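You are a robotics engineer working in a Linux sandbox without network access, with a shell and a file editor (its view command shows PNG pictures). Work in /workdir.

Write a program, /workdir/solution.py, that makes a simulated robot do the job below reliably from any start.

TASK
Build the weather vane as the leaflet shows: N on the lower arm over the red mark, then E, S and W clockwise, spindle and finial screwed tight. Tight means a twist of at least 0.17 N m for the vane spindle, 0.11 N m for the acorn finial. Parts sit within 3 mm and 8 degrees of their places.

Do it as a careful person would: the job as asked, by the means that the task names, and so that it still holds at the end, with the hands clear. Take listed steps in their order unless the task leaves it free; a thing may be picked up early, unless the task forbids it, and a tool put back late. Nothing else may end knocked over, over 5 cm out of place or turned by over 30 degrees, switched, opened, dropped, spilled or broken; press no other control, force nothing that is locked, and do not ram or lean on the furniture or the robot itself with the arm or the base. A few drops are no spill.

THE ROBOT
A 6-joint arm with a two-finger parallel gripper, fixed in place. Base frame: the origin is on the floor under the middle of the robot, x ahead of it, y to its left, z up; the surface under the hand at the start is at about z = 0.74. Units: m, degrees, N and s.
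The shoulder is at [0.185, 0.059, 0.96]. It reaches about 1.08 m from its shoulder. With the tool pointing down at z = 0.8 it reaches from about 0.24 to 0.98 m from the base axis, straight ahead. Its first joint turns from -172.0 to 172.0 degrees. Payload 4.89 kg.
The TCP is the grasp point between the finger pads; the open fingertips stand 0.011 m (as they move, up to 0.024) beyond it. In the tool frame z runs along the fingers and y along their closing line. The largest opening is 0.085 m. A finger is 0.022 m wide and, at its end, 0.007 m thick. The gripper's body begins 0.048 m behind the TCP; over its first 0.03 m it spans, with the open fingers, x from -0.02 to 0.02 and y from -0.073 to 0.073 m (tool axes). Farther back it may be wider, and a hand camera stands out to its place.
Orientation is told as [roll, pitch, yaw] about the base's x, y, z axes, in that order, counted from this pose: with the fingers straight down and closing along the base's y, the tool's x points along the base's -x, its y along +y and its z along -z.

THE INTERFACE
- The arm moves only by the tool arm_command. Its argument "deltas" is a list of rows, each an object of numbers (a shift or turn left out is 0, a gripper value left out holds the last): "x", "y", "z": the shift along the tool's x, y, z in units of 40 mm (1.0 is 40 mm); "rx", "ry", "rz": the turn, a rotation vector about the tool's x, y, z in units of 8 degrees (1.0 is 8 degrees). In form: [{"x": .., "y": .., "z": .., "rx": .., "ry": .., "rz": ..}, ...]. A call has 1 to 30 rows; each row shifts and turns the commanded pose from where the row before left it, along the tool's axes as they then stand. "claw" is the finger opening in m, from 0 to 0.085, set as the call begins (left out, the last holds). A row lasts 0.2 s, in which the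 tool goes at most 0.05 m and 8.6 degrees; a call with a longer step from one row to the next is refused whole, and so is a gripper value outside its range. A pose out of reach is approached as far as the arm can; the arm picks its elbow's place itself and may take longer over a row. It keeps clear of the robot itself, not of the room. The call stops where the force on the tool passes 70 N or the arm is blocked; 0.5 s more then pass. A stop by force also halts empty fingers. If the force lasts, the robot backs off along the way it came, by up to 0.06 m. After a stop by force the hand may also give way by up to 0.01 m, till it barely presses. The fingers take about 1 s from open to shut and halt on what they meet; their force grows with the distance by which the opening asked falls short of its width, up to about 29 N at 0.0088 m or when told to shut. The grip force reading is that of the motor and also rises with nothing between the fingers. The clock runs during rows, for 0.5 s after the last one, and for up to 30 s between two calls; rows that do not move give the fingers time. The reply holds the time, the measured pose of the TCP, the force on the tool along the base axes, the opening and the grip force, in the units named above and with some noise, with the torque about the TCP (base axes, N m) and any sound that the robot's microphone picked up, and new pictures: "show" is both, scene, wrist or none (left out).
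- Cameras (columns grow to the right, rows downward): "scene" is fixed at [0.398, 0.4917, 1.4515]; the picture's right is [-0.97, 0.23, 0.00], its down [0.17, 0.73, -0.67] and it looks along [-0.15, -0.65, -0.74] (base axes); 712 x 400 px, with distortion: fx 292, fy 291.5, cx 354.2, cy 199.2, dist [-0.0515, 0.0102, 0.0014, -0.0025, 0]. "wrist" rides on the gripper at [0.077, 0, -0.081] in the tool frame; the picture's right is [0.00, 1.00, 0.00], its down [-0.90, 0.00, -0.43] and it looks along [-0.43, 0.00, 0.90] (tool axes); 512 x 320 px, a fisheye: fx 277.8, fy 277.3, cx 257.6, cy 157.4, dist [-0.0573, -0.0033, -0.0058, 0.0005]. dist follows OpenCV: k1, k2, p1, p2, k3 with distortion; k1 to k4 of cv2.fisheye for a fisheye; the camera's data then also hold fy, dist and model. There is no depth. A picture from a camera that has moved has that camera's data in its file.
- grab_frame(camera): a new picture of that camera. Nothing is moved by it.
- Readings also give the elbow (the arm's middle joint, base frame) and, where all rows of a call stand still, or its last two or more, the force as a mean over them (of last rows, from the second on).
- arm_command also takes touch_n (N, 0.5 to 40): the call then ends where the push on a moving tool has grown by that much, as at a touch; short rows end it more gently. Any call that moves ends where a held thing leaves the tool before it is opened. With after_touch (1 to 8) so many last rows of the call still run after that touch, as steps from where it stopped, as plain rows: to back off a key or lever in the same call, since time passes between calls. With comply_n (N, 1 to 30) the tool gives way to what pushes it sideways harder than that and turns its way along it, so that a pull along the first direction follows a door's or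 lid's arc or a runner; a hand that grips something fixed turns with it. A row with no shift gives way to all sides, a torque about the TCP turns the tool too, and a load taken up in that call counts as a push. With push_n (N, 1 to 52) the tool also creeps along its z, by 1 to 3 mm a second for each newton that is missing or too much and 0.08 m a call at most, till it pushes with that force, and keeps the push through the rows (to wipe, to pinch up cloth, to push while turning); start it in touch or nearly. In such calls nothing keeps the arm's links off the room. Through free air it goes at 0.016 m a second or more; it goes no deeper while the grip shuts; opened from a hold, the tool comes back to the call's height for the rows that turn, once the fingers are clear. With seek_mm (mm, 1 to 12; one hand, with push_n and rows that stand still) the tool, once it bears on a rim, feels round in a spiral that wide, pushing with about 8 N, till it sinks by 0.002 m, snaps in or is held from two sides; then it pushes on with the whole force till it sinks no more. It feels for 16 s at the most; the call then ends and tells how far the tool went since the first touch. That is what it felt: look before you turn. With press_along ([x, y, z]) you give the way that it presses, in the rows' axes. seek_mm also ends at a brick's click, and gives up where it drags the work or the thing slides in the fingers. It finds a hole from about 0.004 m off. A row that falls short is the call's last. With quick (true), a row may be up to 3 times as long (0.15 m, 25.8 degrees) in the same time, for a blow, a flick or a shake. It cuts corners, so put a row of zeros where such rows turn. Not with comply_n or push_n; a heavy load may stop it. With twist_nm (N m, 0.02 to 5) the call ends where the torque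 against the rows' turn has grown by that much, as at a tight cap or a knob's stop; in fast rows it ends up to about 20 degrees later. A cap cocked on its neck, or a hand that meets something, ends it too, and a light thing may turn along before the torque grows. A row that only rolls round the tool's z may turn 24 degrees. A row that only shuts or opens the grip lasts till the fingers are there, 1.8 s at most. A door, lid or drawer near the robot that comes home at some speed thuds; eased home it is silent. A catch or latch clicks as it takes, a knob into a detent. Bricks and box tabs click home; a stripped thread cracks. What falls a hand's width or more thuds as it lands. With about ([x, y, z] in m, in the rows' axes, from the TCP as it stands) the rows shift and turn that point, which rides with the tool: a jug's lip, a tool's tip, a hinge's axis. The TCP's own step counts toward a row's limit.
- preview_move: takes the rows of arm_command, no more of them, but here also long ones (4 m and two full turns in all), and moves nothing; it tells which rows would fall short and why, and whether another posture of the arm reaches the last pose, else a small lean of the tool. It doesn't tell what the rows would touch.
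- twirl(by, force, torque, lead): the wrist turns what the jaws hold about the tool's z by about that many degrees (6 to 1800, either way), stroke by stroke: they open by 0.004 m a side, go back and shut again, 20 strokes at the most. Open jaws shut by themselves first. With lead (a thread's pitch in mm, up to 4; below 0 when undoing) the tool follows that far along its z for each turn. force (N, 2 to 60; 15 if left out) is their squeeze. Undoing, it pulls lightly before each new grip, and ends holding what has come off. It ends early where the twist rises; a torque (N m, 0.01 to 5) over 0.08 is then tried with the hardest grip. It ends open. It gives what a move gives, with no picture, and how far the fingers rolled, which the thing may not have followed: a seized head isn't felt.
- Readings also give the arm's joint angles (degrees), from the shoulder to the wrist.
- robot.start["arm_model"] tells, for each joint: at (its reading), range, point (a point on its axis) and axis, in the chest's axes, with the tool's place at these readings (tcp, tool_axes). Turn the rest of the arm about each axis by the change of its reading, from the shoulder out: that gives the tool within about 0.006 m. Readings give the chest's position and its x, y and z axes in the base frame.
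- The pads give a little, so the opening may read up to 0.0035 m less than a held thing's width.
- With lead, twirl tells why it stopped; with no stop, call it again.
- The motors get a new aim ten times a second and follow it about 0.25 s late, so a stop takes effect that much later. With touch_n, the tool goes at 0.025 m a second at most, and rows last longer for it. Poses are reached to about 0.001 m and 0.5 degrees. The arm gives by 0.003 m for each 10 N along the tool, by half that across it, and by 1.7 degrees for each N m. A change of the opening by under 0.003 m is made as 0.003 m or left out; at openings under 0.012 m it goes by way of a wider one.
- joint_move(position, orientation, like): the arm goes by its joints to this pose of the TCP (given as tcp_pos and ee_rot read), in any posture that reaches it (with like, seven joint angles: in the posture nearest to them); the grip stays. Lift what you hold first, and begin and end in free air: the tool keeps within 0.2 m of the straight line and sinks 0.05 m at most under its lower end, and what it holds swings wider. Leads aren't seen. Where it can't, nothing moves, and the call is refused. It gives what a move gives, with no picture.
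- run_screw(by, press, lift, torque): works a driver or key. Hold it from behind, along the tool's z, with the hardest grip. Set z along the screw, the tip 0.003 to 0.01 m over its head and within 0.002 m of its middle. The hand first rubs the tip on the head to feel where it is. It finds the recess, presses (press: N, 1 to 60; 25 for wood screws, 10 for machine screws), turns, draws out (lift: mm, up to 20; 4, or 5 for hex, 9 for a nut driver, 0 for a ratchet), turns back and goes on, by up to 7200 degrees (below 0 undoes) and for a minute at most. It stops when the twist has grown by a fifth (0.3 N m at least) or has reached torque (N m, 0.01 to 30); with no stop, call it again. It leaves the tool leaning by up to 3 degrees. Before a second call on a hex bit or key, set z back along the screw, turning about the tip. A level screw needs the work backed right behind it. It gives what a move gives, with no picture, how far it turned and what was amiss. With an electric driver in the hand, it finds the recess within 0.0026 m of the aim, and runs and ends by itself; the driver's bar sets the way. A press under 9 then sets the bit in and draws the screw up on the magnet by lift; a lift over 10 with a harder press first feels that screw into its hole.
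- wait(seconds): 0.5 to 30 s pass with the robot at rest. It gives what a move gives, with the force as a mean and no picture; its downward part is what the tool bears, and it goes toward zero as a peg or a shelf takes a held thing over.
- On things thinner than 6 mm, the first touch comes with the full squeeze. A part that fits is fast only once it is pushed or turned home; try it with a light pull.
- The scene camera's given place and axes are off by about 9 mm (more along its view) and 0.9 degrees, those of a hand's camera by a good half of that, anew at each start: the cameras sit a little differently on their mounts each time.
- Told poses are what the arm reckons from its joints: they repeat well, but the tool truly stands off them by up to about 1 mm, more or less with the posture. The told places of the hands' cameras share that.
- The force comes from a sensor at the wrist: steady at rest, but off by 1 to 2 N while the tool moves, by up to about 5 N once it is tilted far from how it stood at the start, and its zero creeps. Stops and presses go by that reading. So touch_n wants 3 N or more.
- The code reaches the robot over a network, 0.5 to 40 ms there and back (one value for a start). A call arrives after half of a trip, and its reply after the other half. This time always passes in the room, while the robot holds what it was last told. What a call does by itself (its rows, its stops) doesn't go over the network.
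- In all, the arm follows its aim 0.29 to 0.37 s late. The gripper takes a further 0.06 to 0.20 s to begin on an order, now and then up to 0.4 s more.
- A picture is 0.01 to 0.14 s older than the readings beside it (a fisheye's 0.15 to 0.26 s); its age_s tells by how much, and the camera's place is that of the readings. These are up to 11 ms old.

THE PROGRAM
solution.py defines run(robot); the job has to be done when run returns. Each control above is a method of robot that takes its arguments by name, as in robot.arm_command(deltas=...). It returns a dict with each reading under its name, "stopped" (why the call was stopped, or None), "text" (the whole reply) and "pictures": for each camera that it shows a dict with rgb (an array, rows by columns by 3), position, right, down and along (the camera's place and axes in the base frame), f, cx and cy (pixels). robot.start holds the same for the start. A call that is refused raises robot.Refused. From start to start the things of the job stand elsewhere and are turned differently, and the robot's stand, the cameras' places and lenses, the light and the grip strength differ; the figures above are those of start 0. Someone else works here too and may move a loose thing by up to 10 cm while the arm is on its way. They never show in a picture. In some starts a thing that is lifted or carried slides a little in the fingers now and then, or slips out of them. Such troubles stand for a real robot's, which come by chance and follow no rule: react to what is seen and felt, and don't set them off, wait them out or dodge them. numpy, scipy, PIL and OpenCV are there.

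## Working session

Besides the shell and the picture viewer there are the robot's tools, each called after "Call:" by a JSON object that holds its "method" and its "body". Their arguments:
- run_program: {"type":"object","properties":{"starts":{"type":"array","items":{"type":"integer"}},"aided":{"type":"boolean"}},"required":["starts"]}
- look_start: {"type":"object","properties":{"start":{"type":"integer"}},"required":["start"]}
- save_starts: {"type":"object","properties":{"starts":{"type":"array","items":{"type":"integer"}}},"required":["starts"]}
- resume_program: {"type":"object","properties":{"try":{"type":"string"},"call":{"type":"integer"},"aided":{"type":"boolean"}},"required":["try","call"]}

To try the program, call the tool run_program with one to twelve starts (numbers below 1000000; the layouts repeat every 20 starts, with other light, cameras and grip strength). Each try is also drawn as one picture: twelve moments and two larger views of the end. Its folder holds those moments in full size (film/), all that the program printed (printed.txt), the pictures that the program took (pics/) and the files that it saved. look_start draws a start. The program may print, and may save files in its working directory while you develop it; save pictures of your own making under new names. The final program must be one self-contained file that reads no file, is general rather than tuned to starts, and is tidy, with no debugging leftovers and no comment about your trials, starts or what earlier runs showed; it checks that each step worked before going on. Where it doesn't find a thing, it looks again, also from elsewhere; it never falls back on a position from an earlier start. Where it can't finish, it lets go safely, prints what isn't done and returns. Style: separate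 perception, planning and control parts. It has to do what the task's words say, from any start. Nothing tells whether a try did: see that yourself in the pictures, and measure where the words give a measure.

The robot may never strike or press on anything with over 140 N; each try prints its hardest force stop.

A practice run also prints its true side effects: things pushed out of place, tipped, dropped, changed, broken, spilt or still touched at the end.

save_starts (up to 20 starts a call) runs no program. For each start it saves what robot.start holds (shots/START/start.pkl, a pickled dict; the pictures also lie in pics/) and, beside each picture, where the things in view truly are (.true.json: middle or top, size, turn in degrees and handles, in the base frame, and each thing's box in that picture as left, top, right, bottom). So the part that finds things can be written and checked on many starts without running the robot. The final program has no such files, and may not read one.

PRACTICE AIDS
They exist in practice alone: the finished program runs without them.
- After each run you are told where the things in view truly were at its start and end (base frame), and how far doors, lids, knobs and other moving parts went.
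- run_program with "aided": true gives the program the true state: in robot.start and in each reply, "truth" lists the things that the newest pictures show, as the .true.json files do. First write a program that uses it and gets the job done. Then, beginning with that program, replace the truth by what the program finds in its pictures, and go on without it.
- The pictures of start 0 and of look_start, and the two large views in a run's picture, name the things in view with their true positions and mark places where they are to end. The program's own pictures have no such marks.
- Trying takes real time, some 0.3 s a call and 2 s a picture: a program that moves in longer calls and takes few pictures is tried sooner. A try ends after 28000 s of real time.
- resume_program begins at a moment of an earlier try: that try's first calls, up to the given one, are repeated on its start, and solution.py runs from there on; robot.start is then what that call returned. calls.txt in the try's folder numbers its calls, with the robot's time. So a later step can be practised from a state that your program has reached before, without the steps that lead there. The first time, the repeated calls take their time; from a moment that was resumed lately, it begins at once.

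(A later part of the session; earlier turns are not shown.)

```bash
cd /workdir; cat src/c_camera.py src/d_see.py
```

```text
# ======================================================================================================================
# Perception
# ======================================================================================================================

class Camera:
    """The hand's fisheye as it stood for one picture."""

    def __init__(self, picture):
        u, _, v = np.linalg.svd(np.array([picture["right"], picture["down"], picture["along"]], float).T)
        self.told = self.pose = Pose(picture["position"], u @ v)
        self.focal = np.array([picture["f"], picture["fy"]], float)
        self.middle = np.array([picture["cx"], picture["cy"]], float)
        self.dist = np.array(picture["dist"], float)

    def correct(self, mount):
        """Applies the mount's error: a shift and a rotation vector in the camera's own axes."""
        self.pose = self.told * Pose(mount[:3], turn(mount[3:]))

    def project(self, points):
        return self.project_local((np.asarray(points) - self.pose.p) @ self.pose.R)

    def project_local(self, q):
        radius = np.hypot(q[..., 0], q[..., 1]) + 1e-12
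        angle = np.minimum(np.arctan2(radius, q[..., 2]), 1.25)
        a2, k = angle * angle, self.dist
        scale = angle * (1 + a2 * (k[0] + a2 * (k[1] + a2 * (k[2] + a2 * k[3])))) / radius
        return q[..., :2] * scale[..., None] * self.focal + self.middle


def ramp(values, low, high):
    return np.clip((values - low) / (high - low), 0.0, 1.0)


def sample(image, pixels):
    """Bilinear values of an image at an array of (column, row) pairs; zero outside it."""
    flat = np.asarray(pixels, np.float32).reshape(-1, 2)
    padded = np.zeros((len(flat) // 1024 + 1, 1024, 2), np.float32)
    padded.reshape(-1, 2)[:len(flat)] = flat
    values = cv2.remap(image, padded, None, cv2.INTER_LINEAR)
    return values.reshape(-1, *image.shape[2:])[:len(flat)].reshape(np.shape(pixels)[:-1] + image.shape[2:])


def disc(radius):
    return cv2.getStructuringElement(cv2.MORPH_ELLIPSE, (2 * radius + 1, 2 * radius + 1))


def contours(camera, pieces, pose, step=3.0):
    """For each convex piece the points of its outline, about step pixels apart: in the room and in the picture."""
    view = unit(pose(np.vstack(pieces).mean(0)) - camera.pose.p)
    frame = turn(swing(UP, view))
    loops = []
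    for piece in pieces:
        corners = pose(piece)
        local = (corners - camera.pose.p) @ frame
        flat = local[:, :2] / np.maximum(local[:, 2:], 1e-3)
        order = cv2.convexHull(np.float32(flat * 1000), returnPoints=False)[:, 0]
        order = np.append(order, order[0])
        length = np.append(0, np.cumsum(np.linalg.norm(np.diff(camera.project(corners[order]), axis=0), axis=1)))
        marks = np.union1d(length, np.arange(0, length[-1], step))
        points = np.stack([np.interp(marks, length, corners[order, i]) for i in range(3)], axis=1)
        loops.append((points, camera.project(points)))
    return loops


def paint(shape, loops):
    mask = np.zeros(shape, np.uint8)
    for _, pixels in loops:
        cv2.fillPoly(mask, [np.int32(np.round(pixels * 16))], 1, shift=4)
    return mask


class Picture:
    """A picture of the hand camera, with its colours told against the table's wood."""

    def __init__(self, data, tool, opening, load=None):
        self.camera = Camera(data)
        self.rgb = np.float32(data["rgb"])
        self.shape = self.rgb.shape[:2]
        self.tool, self.opening, self.load = tool, opening, load

    def mount(self, error, margin):
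        """Takes on the camera's calibration and marks the pixels that the hand leaves free."""
        self.camera.correct(error)
        rows, columns = np.indices(self.shape)
        in_lens = np.hypot(columns - self.camera.middle[0], rows - self.camera.middle[1]) < 0.92 * self.camera.focal[0]
        boxes = [np.array(list(product(*box.T))) for box in finger_boxes(self.opening)]
        hidden = paint(self.shape, [contours(self.camera, [box], self.tool, 12)[0] for box in boxes])
        self.unhidden = np.float32(in_lens & (cv2.dilate(hidden, disc(margin)) == 0))
        self.unhidden[[0, 1, -2, -1]] = self.unhidden[:, [0, 1, -2, -1]] = 0
        self.free = self.unhidden * (1 - self.covered_by([self.load] if self.load else [], 8))

    def covered_by(self, things, margin=1):
        loops = [loop for t in things if self.faces(t) for loop in contours(self.camera, t.kind.pieces, t.pose, 12)]
        return cv2.dilate(paint(self.shape, loops), disc(margin))

    def faces(self, thing):
        ray = thing.middle - self.camera.pose.p
        spread = np.degrees(np.arctan2(thing.kind.radius, np.linalg.norm(ray)))
        return angle_between(ray, self.camera.pose.R[:, 2]) < 55 + spread

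    def develop(self, wood):
        """Makes, for each material, a map of how much a pixel is of it (tones) and one that drops at its rim (edges)."""
        smooth = cv2.GaussianBlur(self.rgb, (0, 0), 0.7)
        for _ in range(2):
            r, g, b = np.moveaxis(smooth / wood, 2, 0)
            level = (r + g) / 2 + 6
            yellow, red = ((r + g) / 2 - b) / level, (r - g) / level
            like_wood = (abs(yellow) < 0.13) & (abs(red) < 0.08) & (level > 30) & (self.free > 0)
            fine = smooth[like_wood & (smooth[..., 0] < 245)]
            if len(fine) > 5000:
                wood = np.float32(np.median(fine / fine[:, 1:2], axis=0))
        light = local_mean(r, like_wood)
        for _ in range(2):
            light = local_mean(r, like_wood & (r > 0.8 * light) & (r < 1.15 * light))
        shade = r / light
        copper = ramp(red - 0.3 * np.maximum(yellow, 0), 0.08, 0.2)
        brass = ramp(yellow, 0.12, 0.28) * (1 - copper)
        grey = ramp(-yellow, 0.12, 0.28)
        iron = np.maximum(ramp(-shade, -0.8, -0.55), grey * ramp(-shade, -1.0, -0.85)) * (1 - brass) * (1 - copper)
        pale = ramp(np.maximum(r, b) / light, 1.09, 1.19) * (1 - brass) * (1 - copper)
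        self.tones = {"iron": iron, "brass": brass, "copper": copper, "pale": pale, "wood": np.float32(like_wood),
                      "white": grey * ramp(shade, 0.6, 0.85)}
        r, g, b = np.moveaxis(cv2.GaussianBlur(self.rgb, (0, 0), 0.6) / wood / light[..., None], 2, 0)
        self.edges = {"iron": 0.35 * b - r, "brass": (r + g) / 2 - b, "copper": r - g, "white": b - r, "pale": g}
        return wood


def local_mean(values, chosen):
    """Smooth mean of the chosen pixels, carried on over the gaps between them."""
    small = cv2.resize(np.dstack([values * chosen, chosen]).astype(np.float32), None, fx=0.25, fy=0.25,
                       interpolation=cv2.INTER_AREA)
    both = cv2.GaussianBlur(small, (0, 0), 3) + 0.02 * cv2.GaussianBlur(small, (0, 0), 12) + (1e-4, 1e-6)
    return cv2.resize(np.float32(both[..., 0] / both[..., 1]), values.shape[::-1], interpolation=cv2.INTER_LINEAR)


def wood_colour(pictures):
    """The table's colour, with green as one: the warm share of what the pictures show, short of brass and copper."""
    colours = np.vstack([cv2.blur(p.rgb, (5, 5))[::4, ::4][p.free[::4, ::4] > 0] for p in pictures])
    colours = colours[(colours[:, 1] > 25) & (colours[:, 0] < 245)]
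    warmth = colours[:, 0] / (colours[:, 2] + 1)
    colours = colours[(warmth > np.percentile(warmth, 78)) & (warmth < np.percentile(warmth, 94))]
    return np.float32(np.median(colours / colours[:, 1:2], axis=0))


def edge_offsets(picture, thing, reach, free):
    """Where the picture's edges lie against a thing's outline.

    Gives for each outline point: its place, the outward pixels per metre that it moves, the edge's outward offset in
    pixels, the edge's strength (0 to 1) and the length of outline that the point stands for."""
    camera = picture.camera
    loops = contours(camera, thing.kind.pieces, thing.pose)
    solid = np.float32(paint(picture.shape, loops))
    points = np.vstack([(p[1:] + p[:-1]) / 2 for p, _ in loops])
    steps = np.vstack([np.diff(uv, axis=0) for _, uv in loops])
    normal = unit(steps[:, ::-1] * (1, -1))
    pixels = camera.project(points)
    seen = (sample(solid, pixels + 2.2 * normal) < 0.3) & (sample(free, pixels + 2 * normal) > 0.99) \
        & (sample(free, pixels - 2 * normal) > 0.99)
    points, steps, normal, pixels = points[seen], steps[seen], normal[seen], pixels[seen]
    offsets = np.arange(-reach - 1.5, reach + 1.6, 0.5)
    across = pixels[:, None] + offsets[:, None] * normal[:, None]
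    sideways = unit(steps)[:, None] * 0.8
    profile = sum(sample(picture.edges[thing.kind.tone], across + k * sideways) for k in (-1, 0, 1)) / 3
    drop = (profile[:, :-4] - profile[:, 4:]) * (sample(free, across[:, 2:-2]) > 0.5)
    best = 1 + np.argmax((drop * np.exp(-0.5 * (offsets[2:-2] / reach) ** 2))[:, 1:-1], axis=1)
    before, peak, after = (drop[np.arange(len(best)), best + k] for k in (-1, 0, 1))
    fraction = np.clip(0.5 * (before - after) / np.minimum(before - 2 * peak + after, -1e-6), -1, 1)
    offset = offsets[2:-2][best] + 0.5 * fraction
    slope = np.stack([((camera.project(points + axis * 1e-4) - pixels) * normal).sum(1) / 1e-4 for axis in np.eye(3)], 1)
    return points, slope, offset, ramp(peak, 0.03, 0.12), np.linalg.norm(steps, axis=1) / 3


def robust_step(jacobian, offset, weight, scale, prior_offset, prior_sigma):
    """Least-squares step that fits the offsets, heeds the priors and pays little attention to strays."""
    step = np.zeros(jacobian.shape[1])
    for spread in (3 * scale, 1.5 * scale, scale, scale):
        w = weight / (1 + ((offset - jacobian @ step) / spread) ** 2) ** 2
        step = np.linalg.solve(jacobian.T * w @ jacobian + np.diag(prior_sigma ** -2.0),
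                               jacobian.T * w @ offset + prior_offset / prior_sigma ** 2)
    return step


def fit(thing, pictures, slack, reaches=(6, 3, 2), masks=None):
    """Moves a thing so that its outline meets the edges in the pictures.

    slack holds how far it may be expected to shift along x, y, z and turn about them. Gives the moved thing and the
    share of its visible outline that lies on an edge."""
    masks = masks or [p.free for p in pictures]
    slack = np.array(slack, float) + 1e-7
    moved, total, support = Thing(thing.kind, thing.pose), np.zeros(6), 0.0
    for reach in reaches:
        found = [edge_offsets(p, moved, reach, m) for p, m in zip(pictures, masks) if p.faces(moved)]
        if sum(len(f[0]) for f in found) < 6:
            return moved, 0.0
        points, slope, offset, strength, length = (np.concatenate(part) for part in zip(*found))
        weight = strength * length
        jacobian = np.hstack([slope, np.radians(np.cross(points - moved.middle, slope)), np.ones((len(offset), 1))])
        step = robust_step(jacobian, offset, weight, 0.4 + reach / 4, np.append(-total, 0), np.append(slack, 0.1))
        moved = Thing(thing.kind, moved.pose.turned(step[3:6], moved.middle).shifted(step[:3]))
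        total += step[:6]
        support = float(np.mean((abs(offset - jacobian @ step) < 1) & (weight > 0)))
    return moved, support


def calibrate(foot, pictures):
    """Finds how the camera sits on its mount, together with the foot's pose, from pictures of the foot."""
    error = np.zeros(6)
    sigma = np.array([0.006] * 3 + [0.8] * 3 + [0.02, 0.02, 0.0007, 5.0, 0.3, 0.3])
    for reach in (22, 16, 10, 6, 4, 3, 2, 2):
        rows = []
        for picture in pictures:
            picture.mount(error, 10)
            eye = picture.camera.pose
            for column, kind in enumerate((FOOT, MARK)):
                points, slope, offset, strength, length = edge_offsets(picture, Thing(kind, foot), reach, picture.free)
                local = slope @ eye.R
                rows.append(np.column_stack([-local, -np.radians(np.cross((points - eye.p) @ eye.R, local)), slope,
                                             np.radians(np.cross(points - foot.p, slope)[:, 2]),
                                             np.tile(np.eye(2)[column], (len(offset), 1)), offset, strength * length]))
        rows = np.vstack(rows)
        prior = np.concatenate([-error, [0, 0, TABLE_Z - foot.p[2], 0, 0, 0]])
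        step = robust_step(rows[:, :12], rows[:, 12], rows[:, 13], 0.3 + reach / 5, prior, sigma)
        error += step[:6]
        foot = foot.turned(UP * step[9]).shifted(step[6:9])
    misfit = abs(rows[:, 12] - rows[:, :12] @ step)[rows[:, 13] > 0.3]
    return error, foot, float(np.median(misfit))
```

```bash
cd /workdir; cat src/e_find.py src/f_bench.py
```

```text
class Map:
    """A patch of the table seen from above: the pictures' tones, laid on level planes and averaged."""

    def __init__(self, pictures, masks, corners, cell):
        self.pictures, self.masks, self.cell = pictures, masks, cell
        self.low = np.min(corners, axis=0)[:2]
        self.shape = tuple(np.int32(np.ptp(corners, axis=0)[:2] / cell / 4 + 1) * 4)
        self.layers = {}

    def places(self, cells):
        return self.low + np.asarray(cells) * self.cell

    def layer(self, tone, height):
        """The tone's mean at a height over the table; one half where nothing was seen."""
        if (tone, height) not in self.layers:
            coarse = self.places(np.moveaxis(np.indices(np.array(self.shape) // 4), 0, 2) * 4 + 1.5)
            points = np.dstack([coarse, np.full(coarse.shape[:2], TABLE_Z + height)])
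            total, weights = np.full(self.shape, 0.005, np.float32), np.full(self.shape, 0.01, np.float32)
            for picture, mask in zip(self.pictures, self.masks):
                nearness = (0.4 / np.linalg.norm(points - picture.camera.pose.p, axis=2)) ** 4
                pixels = cv2.resize(np.float32(picture.camera.project(points)), self.shape[::-1])
                weight = cv2.remap(mask, pixels, None, cv2.INTER_LINEAR) * cv2.resize(nearness, self.shape[::-1])
                total += weight * cv2.remap(picture.tones[tone], pixels, None, cv2.INTER_LINEAR)
                weights += weight
            self.layers[tone, height] = total / weights
        return self.layers[tone, height]

    def matches(self, kind, rest, table, count):
        """The resting poses on the table whose probes meet the tones best."""
        anchor, offsets, heights, weights = probes(kind, rest, self.cell)
        levels, level_of = np.unique(heights, return_inverse=True)
        border = int(np.linalg.norm(offsets, axis=1).max()) + 2
        layers = np.stack([self.layer(kind.tone, height) for height in levels])
        stride = 2 if kind.radius > 0.03 else 1
        seeds = np.argwhere(cv2.dilate(np.uint8(layers.max(0) > 0.55), disc(3))[::stride, ::stride]) * stride
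        seeds = seeds[inside(table, self.places(seeds), 0.0)]
        if not len(seeds):
            return []
        layers = np.pad(layers, ((0, 0), (border, border), (border, border)), constant_values=0.5)
        step = np.clip(np.degrees(2 * self.cell / kind.radius), 2.5, 15)
        yaws = [0.0] if kind.round and rest % 180 == 0 else np.arange(0, 360, step)
        starts, scores = np.ravel_multi_index((0 * seeds[:, 0], *(seeds + border).T), layers.shape), []
        for yaw in yaws:
            cells = np.int32(np.round(offsets @ turn(UP * yaw)[:2, :2].T))
            steps = (level_of * layers.shape[1] + cells[:, 0]) * layers.shape[2] + cells[:, 1]
            scores.append(layers.ravel()[starts[:, None] + steps] @ weights)
            if kind is LEAFLET:
                scores[-1] *= unit(self.places(seeds)) @ heading(yaw + 90)[:2] > 0.3
        best, score, found = np.argmax(scores, axis=0), np.max(scores, axis=0), []
        while len(found) < count and score.max() > 0.12:
            i = np.argmax(score)
            place = self.places(seeds[i]) - turn(UP * yaws[best[i]])[:2, :2] @ anchor
            found.append((score[i], kind.resting(rest, place, yaws[best[i]])))
            score[np.linalg.norm(seeds - seeds[i], axis=1) * self.cell < 0.025] = 0
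        return found


@lru_cache(maxsize=None)
def probes(kind, rest, cell):
    """Test points in and around a resting part: their anchor, offsets from it in cells, heights and weights."""
    pose, half = kind.resting(rest).raised(-TABLE_Z), int(kind.radius / cell) + 6
    clouds, sections = [pose(skin(piece, kind.spacing)) for piece in kind.pieces], []
    for height in np.array([4, 12, 22, 35, 50, 70, 95, 150, 210]) * MM:
        section = np.zeros((2 * half, 2 * half), np.uint8)
        for cloud in clouds:
            slab = cloud[abs(cloud[:, 2] - height) < max(kind.spacing, 3.5 * MM), 1::-1]
            if len(slab):
                cv2.fillPoly(section, [cv2.convexHull(np.int32((slab / cell + half) * 16))], 1, shift=4)
        around = cv2.dilate(section, disc(4)) - cv2.dilate(section, disc(2))
        sections.append([np.insert(np.argwhere(mask) - float(half), 2, height, axis=1) for mask in (section, around)])
    solid, around = (np.vstack(part) for part in zip(*sections))
    solid, around = (part[np.linspace(0, len(part) - 1, 90, dtype=int)] for part in (solid, around))
    anchor = solid[np.argmin(np.hypot(solid[:, 0], solid[:, 1])), :2]
    both = np.vstack([solid, around])
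    return anchor * cell, both[:, :2] - anchor, both[:, 2], np.repeat(np.float32([1, -1]) / 90, 90)


def inside(polygon, points, margin):
    """Which points lie at least a margin inside a convex polygon."""
    sides = ConvexHull(polygon).equations
    return (np.asarray(points)[..., :2] @ sides[:, :2].T + sides[:, 2]).max(axis=-1) < -margin


def find_table(pictures, start):
    """The outline of the wooden top that lies nearest to the hand's start."""
    top = Map(pictures, [p.free for p in pictures], [start[:2] - 1.1, start[:2] + 1.1], 4 * MM)
    wood = cv2.morphologyEx(np.uint8(top.layer("wood", 0.0) > 0.65), cv2.MORPH_OPEN, disc(6))
    _, labels, stats, _ = cv2.connectedComponentsWithStats(wood)
    cells = np.argwhere((labels > 0) & (stats[labels, cv2.CC_STAT_AREA] * top.cell ** 2 > 0.08))
    if not len(cells):
        return None
    nearest = cells[np.argmin(np.linalg.norm(top.places(cells) - start[:2], axis=1))]
    return top.places(cv2.convexHull(np.int32(np.argwhere(labels == labels[tuple(nearest)])))[:, 0])


@dataclass
class Verdict:
    """The share of a thing that is in view, how much more of its tone lies within its outline than around it, the share of its
    outline that lies on edges, and how much of the pictures it accounts for."""
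    in_view: float
    contrast: float
    support: float
    merit: float

    def bears_out(self, kind):
        return self.contrast > 0.28 and self.merit > 0 and (self.support > 0.45 or not kind.grips)


class Sighting:
    """What a set of pictures shows, as its things are accounted for one by one."""

    def __init__(self, pictures, table, known):
        self.pictures, self.table = pictures, table
        self.tops = [np.zeros(p.shape, np.float32) for p in pictures]
        self.claims = [{"iron": 1 - paint(p.shape, [(None, p.camera.project(rim(table)))])} for p in pictures]
        for thing in known:
            self.account_for(thing)

    def account_for(self, thing):
        for picture, top, claims in zip(self.pictures, self.tops, self.claims):
            if not picture.faces(thing):
                continue
            for loop in contours(picture.camera, thing.kind.pieces, thing.pose, 12):
                covered = cv2.dilate(paint(picture.shape, [loop]), disc(8 if thing.kind is LEAFLET else 2))
                np.maximum(top, covered * np.float32(loop[0][:, 2].max()), out=top)
                claims[thing.kind.tone] = claims.get(thing.kind.tone, 0) | covered

    def mask(self, index, tone, height):
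        """The pixels of a picture in which something new of that tone and at that height would show."""
        return self.pictures[index].free * (self.tops[index] < height) * (self.claims[index].get(tone, 0) == 0)

    def best_views(self, thing, count=6):
        """The indices of the pictures that show most of a thing."""
        points, ranked = thing.cloud[::len(thing.kind.cloud) // 40 + 1], []
        for i, p in enumerate(self.pictures):
            share = sample(p.free, p.camera.project(points)).mean() if p.faces(thing) else 0.0
            if share > 0.3:
                ranked.append((share / np.linalg.norm(thing.middle - p.camera.pose.p), i))
        return [i for _, i in sorted(ranked, reverse=True)[:count]]

    def judge(self, thing):
        """Weighs a thing against the pictures."""
        kind, sums, size = thing.kind, np.zeros(8), 0.0
        matt = Thing(replace(kind, pieces=kind.pieces[:len(kind.pieces) - kind.polished]), thing.pose)
        for i in self.best_views(thing):
            picture = self.pictures[i]
            mask, own = self.mask(i, kind.tone, thing.middle[2]), picture.tones[kind.tone]
            loops = contours(picture.camera, kind.pieces, thing.pose, 6)
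            whole, solid = paint(picture.shape, loops), paint(picture.shape, loops[:len(matt.kind.pieces)]) > 0
            around = cv2.dilate(whole, disc(5)) > cv2.dilate(whole, disc(2))
            bare = np.maximum(picture.tones["wood"], self.claims[i].get("pale", 0))[solid]
            votes = mask[whole > 0] @ own[whole > 0] - mask[solid] @ ((1 - own[solid]) * (0.3 + 0.7 * bare))
            size += votes * (np.linalg.norm(thing.middle - picture.camera.pose.p) / picture.camera.focal[0]) ** 2
            _, _, offset, strength, length = edge_offsets(picture, matt, 3, mask)
            sums += (mask[solid] @ own[solid], max(mask[solid].sum(), 0.4 * picture.free[solid].sum()),
                     mask[around] @ own[around], mask[around].sum(),
                     length @ (np.minimum(2 * strength, 1) * ramp(-abs(offset), -1.6, -0.8)), length.sum(),
                     mask[solid].sum(), solid.sum())
        within, around, support, in_view = sums[0::2] / np.maximum(sums[1::2], 1.0)
        return Verdict(in_view, within - around, support, size * (0.1 + support))

    def refine(self, thing, reaches=(5, 3, 2)):
        """Fits a loose thing to the edges; unless they show it raised or tipped, it is taken to rest on the table."""
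        kind, views = thing.kind, self.best_views(thing)
        pictures, masks = [self.pictures[i] for i in views], [self.mask(i, kind.tone, thing.middle[2]) for i in views]
        if kind.grips:
            tipping = 6.0 if kind.radius > 0.1 else 0.0
            thing, _ = fit(thing, pictures, (0.01, 0.01, 0.008, tipping, tipping, 10.0), reaches, masks)
            reaches = reaches[-1:]
        level = Thing(kind, kind.resting(thing.rest, thing.middle, thing.pose.yaw))
        if np.median(abs(thing.cloud - level.cloud)[:, 2]) > 3 * MM and thing.middle[2] > level.middle[2]:
            return thing
        return fit(level, pictures, (0.01, 0.01, 0, 0, 0, 10.0), reaches, masks)[0]

    def search(self, kinds, corners, hints=()):
        """Finds things of these kinds within a patch of the table, those first that account for most."""
        wanted, found, cell = list(kinds), [], 6 * MM if LEAFLET in kinds else 2 * MM
        while wanted:
            guesses, maps = [], {}
            for kind in dict.fromkeys(wanted):
                if kind.tone not in maps:
                    masks = [self.mask(i, kind.tone, TABLE_Z + 0.03) for i in range(len(self.pictures))]
                    maps[kind.tone] = Map(self.pictures, masks, corners, cell)
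                matches = [m for rest in kind.rests for m in maps[kind.tone].matches(kind, rest, self.table, 7)]
                best = max((score for score, _ in matches), default=0.0)
                poses = [pose for score, pose in matches if score > 0.55 * best]
                poses += [hint.pose for hint in hints if hint.kind is kind or {kind, hint.kind} <= set(LETTERS)]
                if kind in LETTERS:
                    poses += [pose.turned(UP * 180, pose(kind.middle)) for pose in poses if pose.lean < 45]
                guesses += [self.refine(Thing(kind, pose)) for pose in distinct(poses)]
            taken = self.choose(guesses, wanted)
            if not taken:
                break
            found += taken
        return found

    def choose(self, guesses, wanted):
        """Takes the best guesses in turn, and strikes their kinds off the wanted list."""
        ranked, taken = [(np.inf, guess) for guess in guesses], []
        while ranked:
            _, guess = ranked.pop()
            if guess.kind not in wanted:
                continue
            verdict = self.judge(guess)
            if not verdict.bears_out(guess.kind):
                continue
            if ranked and verdict.merit < ranked[-1][0]:
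                ranked = sorted(ranked + [(verdict.merit, guess)], key=lambda entry: entry[0])
                continue
            taken.append(self.refine(guess, (3, 2)))
            wanted.remove(guess.kind)
            self.account_for(taken[-1])
        return taken


def distinct(poses):
    return [pose for i, pose in enumerate(poses)
            if not any(distance < 3 * MM and angle < 8 for distance, angle in map(pose.gap, poses[:i]))]


def rim(polygon):
    """Points along the table's outline."""
    loop = np.vstack([np.linspace(a, b, 8) for a, b in zip(polygon, np.roll(polygon, -1, axis=0))])
    return np.insert(loop, 2, TABLE_Z, axis=1)


class Bench:
    """What is known of the table: its outline, the things on it, and how far the vane is built."""

    def __init__(self):
        self.table, self.foot, self.facing = None, None, None
        self.fixed, self.loose, self.built = [], [], []

    def vane(self, steps=None):
        steps = self.built if steps is None else steps
        return [Thing(FOOT, self.foot)] + [step.thing(self.foot) for step in steps] if self.foot else []

    def things(self):
        return self.fixed + self.loose + self.vane()

    def missing(self, held=None):
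        """The kinds of the parts that are neither built in nor seen to lie somewhere."""
        wanted = Counter(step.kind for step in STEPS if step not in self.built) + Counter(FIXTURES)
        return list((wanted - Counter(thing.kind for thing in self.loose + self.fixed + [held] * bool(held))).elements())

    def sighting(self, pictures, things):
        return Sighting(pictures, self.table, things + self.vane() + [Thing(MARK, self.foot)])

    def find_foot(self, pictures):
        """Searches the whole table for the foot; the red mark tells which way it is turned."""
        leaflet = [thing for thing in self.fixed if thing.kind is LEAFLET]
        found = Sighting(pictures, self.table, leaflet).search([FOOT], self.table)
        if found:
            plain = Sighting(pictures, self.table, [])
            self.foot = max((found[0].pose.turned(UP * quarter) for quarter in (0, 90, 180, 270)),
                            key=lambda pose: plain.judge(Thing(MARK, pose)).contrast)
        return bool(found)

    def track_foot(self, pictures):
        """Fits the foot afresh; tells whether the pictures show it about where it was."""
        others = self.loose + self.vane()[1:]
        masks = [picture.free * (1 - picture.covered_by(others, 3)) for picture in pictures]
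        foot, support = fit(Thing(FOOT, self.foot), pictures, (0.006, 0.006, 0, 0, 0, 4.0), (9, 5, 3, 2), masks)
        if support > 0.5:
            self.foot = foot.pose
        return support > 0.5

    def update(self, pictures, corners, doubted=()):
        """Finds anew the doubted things, those that the pictures deny and those that are missing."""
        sighting = self.sighting(pictures, [thing for thing in self.fixed if thing.kind is LEAFLET])
        for things in (self.fixed, self.loose):
            hints = [Thing(NORTH, rack.pose * slot) for rack in self.fixed if rack.kind is RACK for slot in RACK_SLOTS]
            for thing in sorted(things, key=lambda t: -t.kind.radius):
                verdict = sighting.judge(thing)
                if thing in doubted or (verdict.in_view > 0.6 and verdict.contrast < 0.1):
                    things.remove(thing)
                    hints.append(thing)
                elif thing.kind is not LEAFLET:
                    sighting.account_for(thing)
            kinds = [kind for kind in self.missing() if (kind in FIXTURES) == (things is self.fixed)]
            things += map(self.faced, sighting.search(kinds, corners, hints))

    def last_look(self, thing, picture):
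        """The small shift that a picture shows a part to have against its known pose, or None if it has moved."""
        sighting = self.sighting([picture], [other for other in self.fixed + self.loose if other is not thing])
        seen, _ = fit(thing, [picture], (0.003, 0.003, 0, 0, 0, 0.0 if thing.kind.round and not thing.rest else 2.0),
                      (7, 4, 2), [sighting.mask(0, thing.kind.tone, thing.middle[2])])
        verdict = sighting.judge(seen)
        if verdict.in_view < 0.25:
            return Pose()
        if np.linalg.norm(seen.middle - thing.middle) < 4 * MM and verdict.contrast > 0.2 and verdict.support > 0.3:
            return seen.pose * thing.pose.inverse()
        return None

    def faced(self, thing):
        """The W looks alike from both sides; it is taken to face the way the other letters do."""
        if thing.kind in LETTERS and thing.pose.lean < 20:
            if thing.kind is not WEST:
                self.facing = thing.pose.yaw
            elif self.facing is not None and abs(wrap(thing.pose.yaw - self.facing)) > 90:
                return Thing(WEST, thing.pose.turned(UP * 180))
        return thing

    def seen_on_vane(self, step, pictures):
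        """The part as the pictures show it at or above its seat, or None."""
        sighting = Sighting(pictures, self.table, [])
        expected = step.thing(self.foot)
        others = [other for other in self.vane([s for s in self.built if s != step]) if other.middle[2] > expected.middle[2]]
        masks = [picture.free * (1 - picture.covered_by(others, 2)) for picture in pictures]
        starts = [Thing(step.kind, expected.pose.raised(h * MM)) for h in np.arange(0, step.entry - step.seat + 6, 6)]
        fits = [fit(start, pictures, (0.0015, 0.0015, 0.004, 0, 0, 6.0), (5, 3, 2), masks)[0] for start in starts]
        verdict, seen = max(((sighting.judge(thing), thing) for thing in fits), key=lambda pair: pair[0].merit)
        return seen, verdict
```

```bash
cd /workdir; cat src/g_plan.py src/h_hand.py
```

```text
# ======================================================================================================================
# Planning
# ======================================================================================================================

class Kinematics:
    """The arm's elbow-up posture in closed form, with the link lengths of the robot's own model."""
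    BASE_LIMIT, BEND_LIMITS, ROLL_LIMIT, LINK_RADIUS = -104.0, (18.0, 150.0), 168.0, 0.06

    def __init__(self, start):
        model = start["arm_model"]
        point, axis = np.array(model["point"]), np.array(model["axis"])
        side = axis[1]
        self.shoulder = point[0] + start["chest position"]
        self.upper_arm, self.forearm = (np.linalg.norm(np.cross(point[b] - point[a], side)) for a, b in ((1, 3), (3, 4)))
        self.offset = float((point[5] - point[0]) @ side)
        self.wrist = float((point[5] - point[6]) @ axis[5])
        self.hand = float((model["tcp"] - point[5]) @ axis[6])

    def solve(self, tool):
        """Base angle, elbow bend, wrist roll, and the corners of the links from the elbow to the wrist."""
        along = tool.R[:, 2]
        centre = tool.p - along * self.hand
        reach = centre - self.shoulder
        base = bearing(reach) - np.degrees(np.arcsin(min(self.offset / np.hypot(reach[0], reach[1]), 1.0)))
        side = heading(base + 90.0)
        axis = unit(np.cross(side, along))
        knuckle = centre + axis * self.wrist
        chord = knuckle - side * self.offset - self.shoulder
        span = np.linalg.norm(chord)
        cosine = (span ** 2 - self.upper_arm ** 2 - self.forearm ** 2) / (2 * self.upper_arm * self.forearm)
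        bend = np.degrees(np.arccos(np.clip(cosine, -1.0, 1.0)))
        roll = np.degrees(np.arctan2(np.cross(axis, tool.R[:, 0]) @ along, axis @ tool.R[:, 0]))
        ahead = (self.upper_arm ** 2 - self.forearm ** 2 + span ** 2) / (2 * span)
        rise = np.sqrt(max(self.upper_arm ** 2 - ahead ** 2, 0.0))
        elbow = self.shoulder + unit(chord) * ahead + unit(np.cross(chord, side)) * rise
        return base, bend, roll, np.array([elbow, self.shoulder + chord, knuckle, centre])

    def allows(self, tool):
        base, bend, roll, links = self.solve(tool)
        return (base > self.BASE_LIMIT and self.BEND_LIMITS[0] < bend < self.BEND_LIMITS[1]
                and abs(roll) < self.ROLL_LIMIT and self.radius(links[3]) > 0.27
                and abs(heading(base + 90.0) @ tool.R[:, 2]) < 0.85)

    def radius(self, point):
        return float(np.hypot(*(point - self.shoulder)[:2]))

    def drawn_in(self, tool):
        """The pose, brought nearer to the shoulder as far as it takes to be in reach."""
        inward = -heading(bearing(tool.p - self.shoulder))
        for _ in range(60):
            if self.solve(tool)[1] > self.BEND_LIMITS[0]:
                break
            tool = tool.shifted(inward * 0.005)
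        return tool

    def glide(self, a, b):
        """Poses from a to b along an arc about the shoulder, rolling the way that the wrist has room for."""
        def split(tool):
            lean = swing(-UP, tool.R[:, 2])
            base, _, roll, _ = self.solve(tool)
            yaw = base - roll + wrap(bearing(-(turn(-lean) @ tool.R)[:, 0]) - base + roll)
            return np.array([self.radius(tool.p), bearing(tool.p - self.shoulder), tool.p[2], yaw, *lean])

        first, last = split(a), split(b)
        count = int(max(a.gap(b)[0] / 0.02, abs(first[3] - last[3]) / 8, np.linalg.norm(first[4:] - last[4:]) / 6)) + 1
        return [Pose(self.shoulder * (1, 1, 0) + heading(q[1]) * q[0] + UP * q[2], turn(q[4:]) @ hand_rotation(q[3]))
                for q in np.linspace(first, last, count + 1)]


class Space:
    """The room that things leave to the hand, the arm's links and a carried part."""
    FAR = 0.06

    def __init__(self, arm, things):
        self.arm, self.things = arm, list(things)
        self.points = np.vstack([np.full((1, 3), 9.0)] + [thing.cloud for thing in self.things])
        self.tree = cKDTree(self.points)

    def without(self, *things):
        return Space(self.arm, [thing for thing in self.things if thing not in things])

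    def distance(self, points):
        return float(min(self.tree.query(points, distance_upper_bound=0.2)[0].min(), 0.2))

    def room(self, tool, opening, shut_to=None, load=None):
        """The least distance to anything, with the fingers at an opening or on their way from it to another."""
        boxes = hand_boxes(opening) if shut_to is None else np.vstack([hand_boxes(opening), finger_boxes(shut_to)])
        corners = self.arm.solve(tool)[3]
        links = np.vstack([np.linspace(a, b, n) for a, b, n in zip(corners, corners[1:], (14, 5, 4))])
        least = min(self.FAR, self.distance(links) - self.arm.LINK_RADIUS)
        local = (self.points[self.tree.query_ball_point(tool((0, 0, -0.11)), 0.26)] - tool.p) @ tool.R
        local = local[np.all((local > boxes.min((0, 1)) - self.FAR) & (local < boxes.max((0, 1)) + self.FAR), axis=1)]
        if len(local):
            outside = np.maximum(np.maximum(boxes[:, 0] - local[:, None], local[:, None] - boxes[:, 1]), 0.0)
            least = min(least, float(np.sqrt(np.einsum("ijk,ijk->ij", outside, outside).min())))
        if load:
            least = min(least, self.distance((tool * load.pose)(load.kind.cloud[::3])))
        return least

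    def lying_on(self, thing):
        """The things that a part would meet if it were lifted straight up."""
        found = []
        for other in self.things:
            if other.kind not in FIXTURES and np.linalg.norm(other.middle - thing.middle) < 0.3:
                cloud = other.cloud
                if any(np.any(inside(piece[:, :2], cloud, 2 * MM) & (cloud[:, 2] > piece[:, 2].max() - 2 * MM))
                       for piece in map(thing.pose, thing.kind.pieces)):
                    found.append(other)
        return found


def above_table(tool, opening):
    """How high the lowest corner of the hand stands over the table."""
    boxes = hand_boxes(opening)
    return float(tool.p[2] + np.minimum(boxes[:, 0] * tool.R[2], boxes[:, 1] * tool.R[2]).sum(1).min() - TABLE_Z)


@dataclass
class Grasp:
    """A way to take a part: the hand's pose, the part as it then sits in the hand, and the fingers' openings."""
    tool: Pose
    load: Thing
    width: float
    opening: float
    cost: float

    def tool_for(self, pose):
        """The hand's pose that puts the part at this pose."""
        return pose * self.load.pose.inverse()

    @property
    def hover(self):
        return self.tool.shifted(UP * 0.035 - self.tool.R[:, 2] * 0.025)


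@dataclass
class Move:
    """A grasp and the pose to which it takes the part; the fingers let go this much above it."""
    grasp: Grasp
    goal: Pose
    short: float = 0.0


def grasps(thing, tilts):
    """All ways to put the pads on a part, with their closing line level and their corners off the table."""
    for order, grip in enumerate(thing.kind.grips):
        point, width = thing.pose(np.array(grip.point) * MM), grip.width * MM
        for spin, tilt in product(range(0, 360, 15 if thing.kind.round else 180), tilts):
            axis = thing.pose.R @ turn(UP * spin) @ grip.axis
            if abs(axis[2]) > (0.15 if thing.kind.round else 0.4):
                continue
            R = hand_rotation(bearing(axis) - 90, tilt)
            for shift in (0.0, 3.0, 5.5, 8.0):
                depth = min(grip.depth, ((point[2] - TABLE_Z) / MM - 1.1 - (11 - shift) * abs(R[2, 0])) / -R[2, 2])
                if depth >= 0.65 * min(grip.depth, 8):
                    tool = Pose(point + R @ (shift * MM * np.sign(R[2, 0]), 0, depth * MM - fingertip(width)), R)
                    held = tool.inverse() * thing.pose.turned(swing(axis, R[:, 1]), point)
                    yield Grasp(tool, Thing(thing.kind, held), width, width, 3 * order + abs(tilt) / 10 + shift / 4)
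                    break


class Planner:
    """Chooses grasps, places, views and ways."""
    TILTS = (0, 10, -10, 20, -20, 32, -32, 45, -45)

    def __init__(self, arm):
        self.arm = arm
        self.failed = []

    def doubt(self, tool):
        """A cost for being like a pose that has already gone wrong."""
        return 4.0 * sum(distance < 0.03 and angle < 8 for distance, angle in map(tool.gap, self.failed))

    def strain(self, tool):
        return abs(self.arm.solve(tool)[2]) / 300 + self.doubt(tool)

    def clear_grasps(self, thing, space):
        """The grasps that are in reach and touch nothing else, each with an opening to come in with."""
        own = Space(self.arm, [thing])
        for grasp in grasps(thing, self.TILTS):
            if not (self.arm.allows(grasp.tool) and self.arm.allows(self.arm.drawn_in(grasp.hover))):
                continue
            for gap, penalty in ((0.009, 0.0), (0.004, 1.0)):
                opening = max(grasp.width + 2 * gap, 0.016)
                room = space.room(grasp.tool, opening, grasp.width)
                if room > 0.8 * MM and own.room(grasp.tool, opening) > 1 * MM \
                        and space.room(self.arm.drawn_in(grasp.hover), opening) > 4 * MM:
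                    grasp.opening = opening
                    grasp.cost += penalty + max(0.0, 2.0 - room / 0.005) + self.strain(grasp.tool)
                    yield grasp
                    break

    def easy_to_take(self, thing, space):
        """Whether the hand has ample room for a part: from straight above, and leaning if it has to be stood up."""
        return not space.lying_on(thing) and any(
            min(space.room(grasp.tool.raised(h), grasp.width + 0.02) for h in (0.0, 0.04, 0.08, 0.12)) > 0.008
            for grasp in grasps(thing, (0,)) if grasp.cost < 3 and self.arm.allows(grasp.tool))

    def wrench(self, thing, space):
        """A leaning grasp on a screw part's thickest girth, with room to turn it clockwise."""
        own, options = Space(self.arm, [thing]), []
        for grasp in grasps(thing, (35,)):
            grasp.opening = grasp.width + 0.02
            turned = [grasp.tool.turned(UP * angle, thing.pose.p) for angle in (0, -20, -40, -60)]
            poses = turned + [tool.shifted(-0.07 * tool.R[:, 2]) for tool in turned]
            if grasp.width > 0.02 and all(map(self.arm.allows, poses)) and own.room(grasp.tool, grasp.opening) > 2 * MM:
                room = min(space.room(tool, grasp.opening) for tool in poses)
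                if room > 2 * MM:
                    lean = abs(wrap(bearing(turned[1].R[:, 2]) - bearing(thing.pose.p - self.arm.shoulder)))
                    options.append((lean / 90 + self.strain(grasp.tool) - room / 0.01, grasp))
        return min(options, key=lambda option: option[0], default=(0, None))[1]

    def move(self, thing, goals, space, slide=0.0, most_tilt=50.0):
        """The best move of a part to one of these poses, or None. It may be left to slide that far down its post."""
        space = space.without(thing)
        if space.lying_on(thing):
            return None
        for grasp in sorted(self.clear_grasps(thing, space), key=lambda g: g.cost):
            options = [(cost, goal, short) for goal in goals
                       for cost, short in self.release(grasp, goal, space, slide, most_tilt)]
            if options:
                return Move(grasp, *min(options, key=lambda option: option[0])[1:])
        return None

    def release(self, grasp, goal, space, slide, most_tilt):
        """If a grasp can bring its part to a goal: the cost, and how far above it the hand has to stop."""
        tool = grasp.tool_for(goal)
        if angle_between(tool.R[:, 2], -UP) > most_tilt or above_table(tool, grasp.width) < 0.5 * MM \
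                or not (self.arm.allows(tool) and self.arm.allows(tool.raised(0.1))):
            return
        for short in np.arange(0.0, slide + MM, 3 * MM):
            room = space.room(tool.raised(short), grasp.opening, grasp.width)
            if room > (2.5 * MM if short else 0.8 * MM):
                over = min(space.room(tool.raised(short + h), grasp.opening) for h in (0.02, 0.05))
                if over > 2 * MM:
                    yield short / 0.01 + max(0.0, 1.0 - over / 0.02) + self.strain(tool), short
                return

    def blockers(self, thing, space, movable):
        """The loose things that keep the hand from a part."""
        others = [other for other in movable if other is not thing]
        on_top = [other for other in space.without(thing).lying_on(thing) if other in others]
        if on_top:
            return on_top
        near = [Space(self.arm, [o]) for o in others if np.linalg.norm(o.middle - thing.middle) < o.kind.radius + 0.15]
        choices = [(grasp.cost, [s.things[0] for s in near if s.room(grasp.tool, grasp.opening, grasp.width) < 3 * MM])
                   for grasp in self.clear_grasps(thing, space.without(*movable))]
        return min((c for c in choices if c[1]), key=lambda c: c[0] + 3 * len(c[1]), default=(0, []))[1]

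    def free_spots(self, thing, rest, space, table, foot):
        """Resting poses for a part on open table, well away from the vane and from where it lies now."""
        places = np.array(list(product(*map(np.arange, table.min(0), table.max(0), (0.03, 0.03)))))
        places = places[inside(table, places, 0.08) & (np.linalg.norm(places - foot.p[:2], axis=1) > 0.23)]
        radii = np.linalg.norm(places - self.arm.shoulder[:2], axis=1)
        flat = cKDTree(space.without(thing).points[:, :2])
        spots = []
        for place, yaw in product(places[(radii > 0.42) & (radii < 0.8)], range(0, 360, 45)):
            pose = thing.kind.resting(rest, place, thing.pose.yaw + yaw)
            outline = pose(thing.kind.cloud[::len(thing.kind.cloud) // 40 + 1])[:, :2]
            room = flat.query(outline, distance_upper_bound=0.1)[0].min()
            if room > 0.02 and inside(table, outline, 0.04).all() \
                    and np.linalg.norm(outline - foot.p[:2], axis=1).min() > 0.17:
                way = np.linalg.norm(place - thing.middle[:2])
                spots.append((max(way, 0.2 - way) - 6 * min(room, 0.08), pose))
        return [pose for _, pose in sorted(spots, key=lambda spot: spot[0])[:32]]

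    def view(self, target, distance, yaw, tilt, space, opening, aim=(0.0, 10.0)):
        """A clear pose, as like the one asked for as can be, from which the camera sees the target."""
        ray = EYE.R @ turn((aim[1], aim[0], 0)) @ UP
        changes = product((0, 20, -20, 45, -45, 75, -75, 120, -120, 180), (0, -15, 15, -30, 30), (0, 0.04, 0.09, 0.16))
        for swivel, nod, farther in sorted(changes, key=lambda c: abs(c[0]) / 30 + abs(c[1]) / 12 + c[2] / 0.04):
            R = hand_rotation(yaw + swivel, tilt + nod)
            tool = Pose(target - R @ (EYE.p + ray * (distance + farther)), R)
            if self.arm.allows(tool) and not self.doubt(tool) and above_table(tool, opening) > 0.07 \
                    and space.room(tool, opening) > 0.03:
                return tool
        return None

    def way(self, a, b, space, opening, load=None):
        """Poses from a to b: up, across as low as is clear, and down."""
        def room(tool):
            return space.room(tool, opening, load=load)

        least, best = 0.7 * min(room(a), room(b), 0.02), None
        for height in np.arange(min(a.p[2], b.p[2]), 1.3, 0.025):
            ends = [end.raised(max(0.0, height - end.p[2])) for end in (a, b)]
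            rise, fall = ([self.arm.drawn_in(end.raised(h)) for h in np.arange(0.01, top.p[2] - end.p[2], 0.02)]
                          for end, top in zip((a, b), ends))
            across = [self.arm.drawn_in(tool) for tool in self.arm.glide(*ends)]
            spare = np.inf
            for tool in across + rise + fall:
                from_ends = min(np.linalg.norm((tool.p - end.p)[:2]) for end in (a, b))
                hang = (tool * load.pose)(load.kind.corners)[:, 2].min() - TABLE_Z if load else np.inf
                spare = min(spare, min(room(tool), hang, above_table(tool, opening) - 0.01)
                            - min(least + 0.3 * from_ends, 0.03))
                if best and spare < best[0]:
                    break
            if best is None or spare > best[0]:
                best = spare, rise + across + fall[::-1] + [b]
            if spare >= 0:
                break
        return best[1]


# ======================================================================================================================
# Control
# ======================================================================================================================

class Trouble(Exception):
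    """A step did not go as planned; the job recovers and tries again."""


class OutOfReach(Trouble):
    """The arm could not get to a pose."""


class Hand:
    """The arm and its gripper: moves, grips, feels and takes pictures."""

    def __init__(self, robot):
        self.robot, self.load, self.held_width = robot, None, 0.0
        self.take(robot.start)

    def take(self, reply):
        self.reply, self.opening = reply, reply["width"]
        turned = Rotation.from_euler("xyz", reply["ee_rot"], degrees=True).as_matrix()
        self.pose = Pose(reply["tcp_pos"], turned @ FINGERS_DOWN)

    @property
    def carried(self):
        """The held part where it is reckoned to be."""
        return Thing(self.load.kind, self.pose * self.load.pose) if self.load else None

    def command(self, rows, **options):
        """Sends rows; tells whether they ran to their end. Any stop that was not asked for is trouble."""
        try:
            self.take(self.robot.arm_command(deltas=rows, **options))
        except self.robot.Refused as refusal:
            raise Trouble(f"a move was refused: {refusal}")
        if self.load and self.opening < max(0.6 * self.held_width, 1.5 * MM):
            name, self.load = self.load.kind.name, None
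            raise Trouble(f"the {name} left the fingers")
        if "out of reach" in self.reply["text"]:
            raise OutOfReach("a pose was out of reach")
        if self.reply["stopped"] and not {"touch_n", "push_n", "twist_nm"} & set(options):
            raise Trouble(f"a move stopped: {self.reply['stopped']}")
        return not self.reply["stopped"]

    def follow(self, way, step=None, **options):
        """Goes through poses in rows of at most step, easing in and out; tells whether it got to the end."""
        step, spin = step or (0.024 if self.load else 0.04), 5.5 if self.load else 7.5
        way = [self.pose] + list(way)
        cost = np.cumsum([0] + [max(d / step, angle / spin, 1e-6) for d, angle in map(Pose.gap, way, way[1:])])

        def pose_at(c):
            i = min(np.searchsorted(cost, c, "right"), len(way) - 1)
            a, b, share = way[i - 1], way[i], (c - cost[i - 1]) / (cost[i] - cost[i - 1])
            return Pose(a.p + (b.p - a.p) * share, a.R @ turn(rotvec_of(a.R.T @ b.R) * share))

        legs = np.linspace(0, cost[-1], int(cost[-1] // 26) + 2)
        for begin, end in zip(legs, legs[1:]):
            count = int(np.ceil(end - begin)) + (2 if end - begin > 1 else 0)
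            pace = np.minimum(np.minimum(np.arange(1, count + 1), np.arange(count, 0, -1)), 3.0)
            poses = [self.pose] + [pose_at(c) for c in begin + (end - begin) * np.cumsum(pace) / pace.sum()]
            steps = [a.inverse() * b for a, b in zip(poses, poses[1:])]
            rows = [dict(zip(("x", "y", "z", "rx", "ry", "rz"), map(float, (*s.p / 0.04, *rotvec_of(s.R) / 8))))
                    for s in steps]
            if not self.command(rows, **options):
                return False
        return True

    def settle(self, pose):
        """Takes out what the last move left of the way to a pose."""
        for _ in range(4):
            distance, angle = self.pose.gap(pose)
            if distance < 0.6 * MM and angle < 0.5:
                break
            self.follow([pose])

    def feel(self, pose, force):
        """Goes slowly toward a pose; tells whether it got there without a touch."""
        return self.follow([pose], step=4 * MM, touch_n=force)

    def seek(self, force, width):
        """Pushes the held part straight down and feels round for its hole."""
        self.command([{}] * 3, push_n=force, seek_mm=width, press_along=[float(v) for v in -self.pose.R[2]])

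    def open(self, opening):
        self.load = None
        self.command([{}], claw=float(min(opening, MAX_OPENING)))

    def shut(self, width, load=None):
        """Shuts the fingers on something that should be this wide."""
        self.command([{}], claw=0.0)
        if not max(width - 5 * MM, 1.5 * MM) < self.opening < width + 3 * MM:
            raise Trouble(f"the fingers shut to {self.opening / MM:.0f} mm, not to {width / MM:.0f} mm")
        self.load, self.held_width = load, self.opening

    def twirl(self, angle, torque, pitch):
        """Screws what stands between the fingers clockwise; gives how far they rolled."""
        self.load = None
        self.take(self.robot.twirl(by=angle, force=30, torque=torque, lead=pitch))
        return abs(self.reply["fingers rolled"])

    def twist(self, axis):
        """The steady torque on the hand about the upright line through a point."""
        values = []
        for _ in range(3):
            self.take(self.robot.wait(seconds=0.5))
            values.append(self.reply["ft_torque"][2] + np.cross(self.pose.p - axis, self.reply["contact_force"])[2])
        return float(np.mean(values))

    def picture(self):
        self.command([{}], show="wrist")
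        return Picture(self.reply["pictures"]["wrist"], self.pose, self.opening, self.carried)
```

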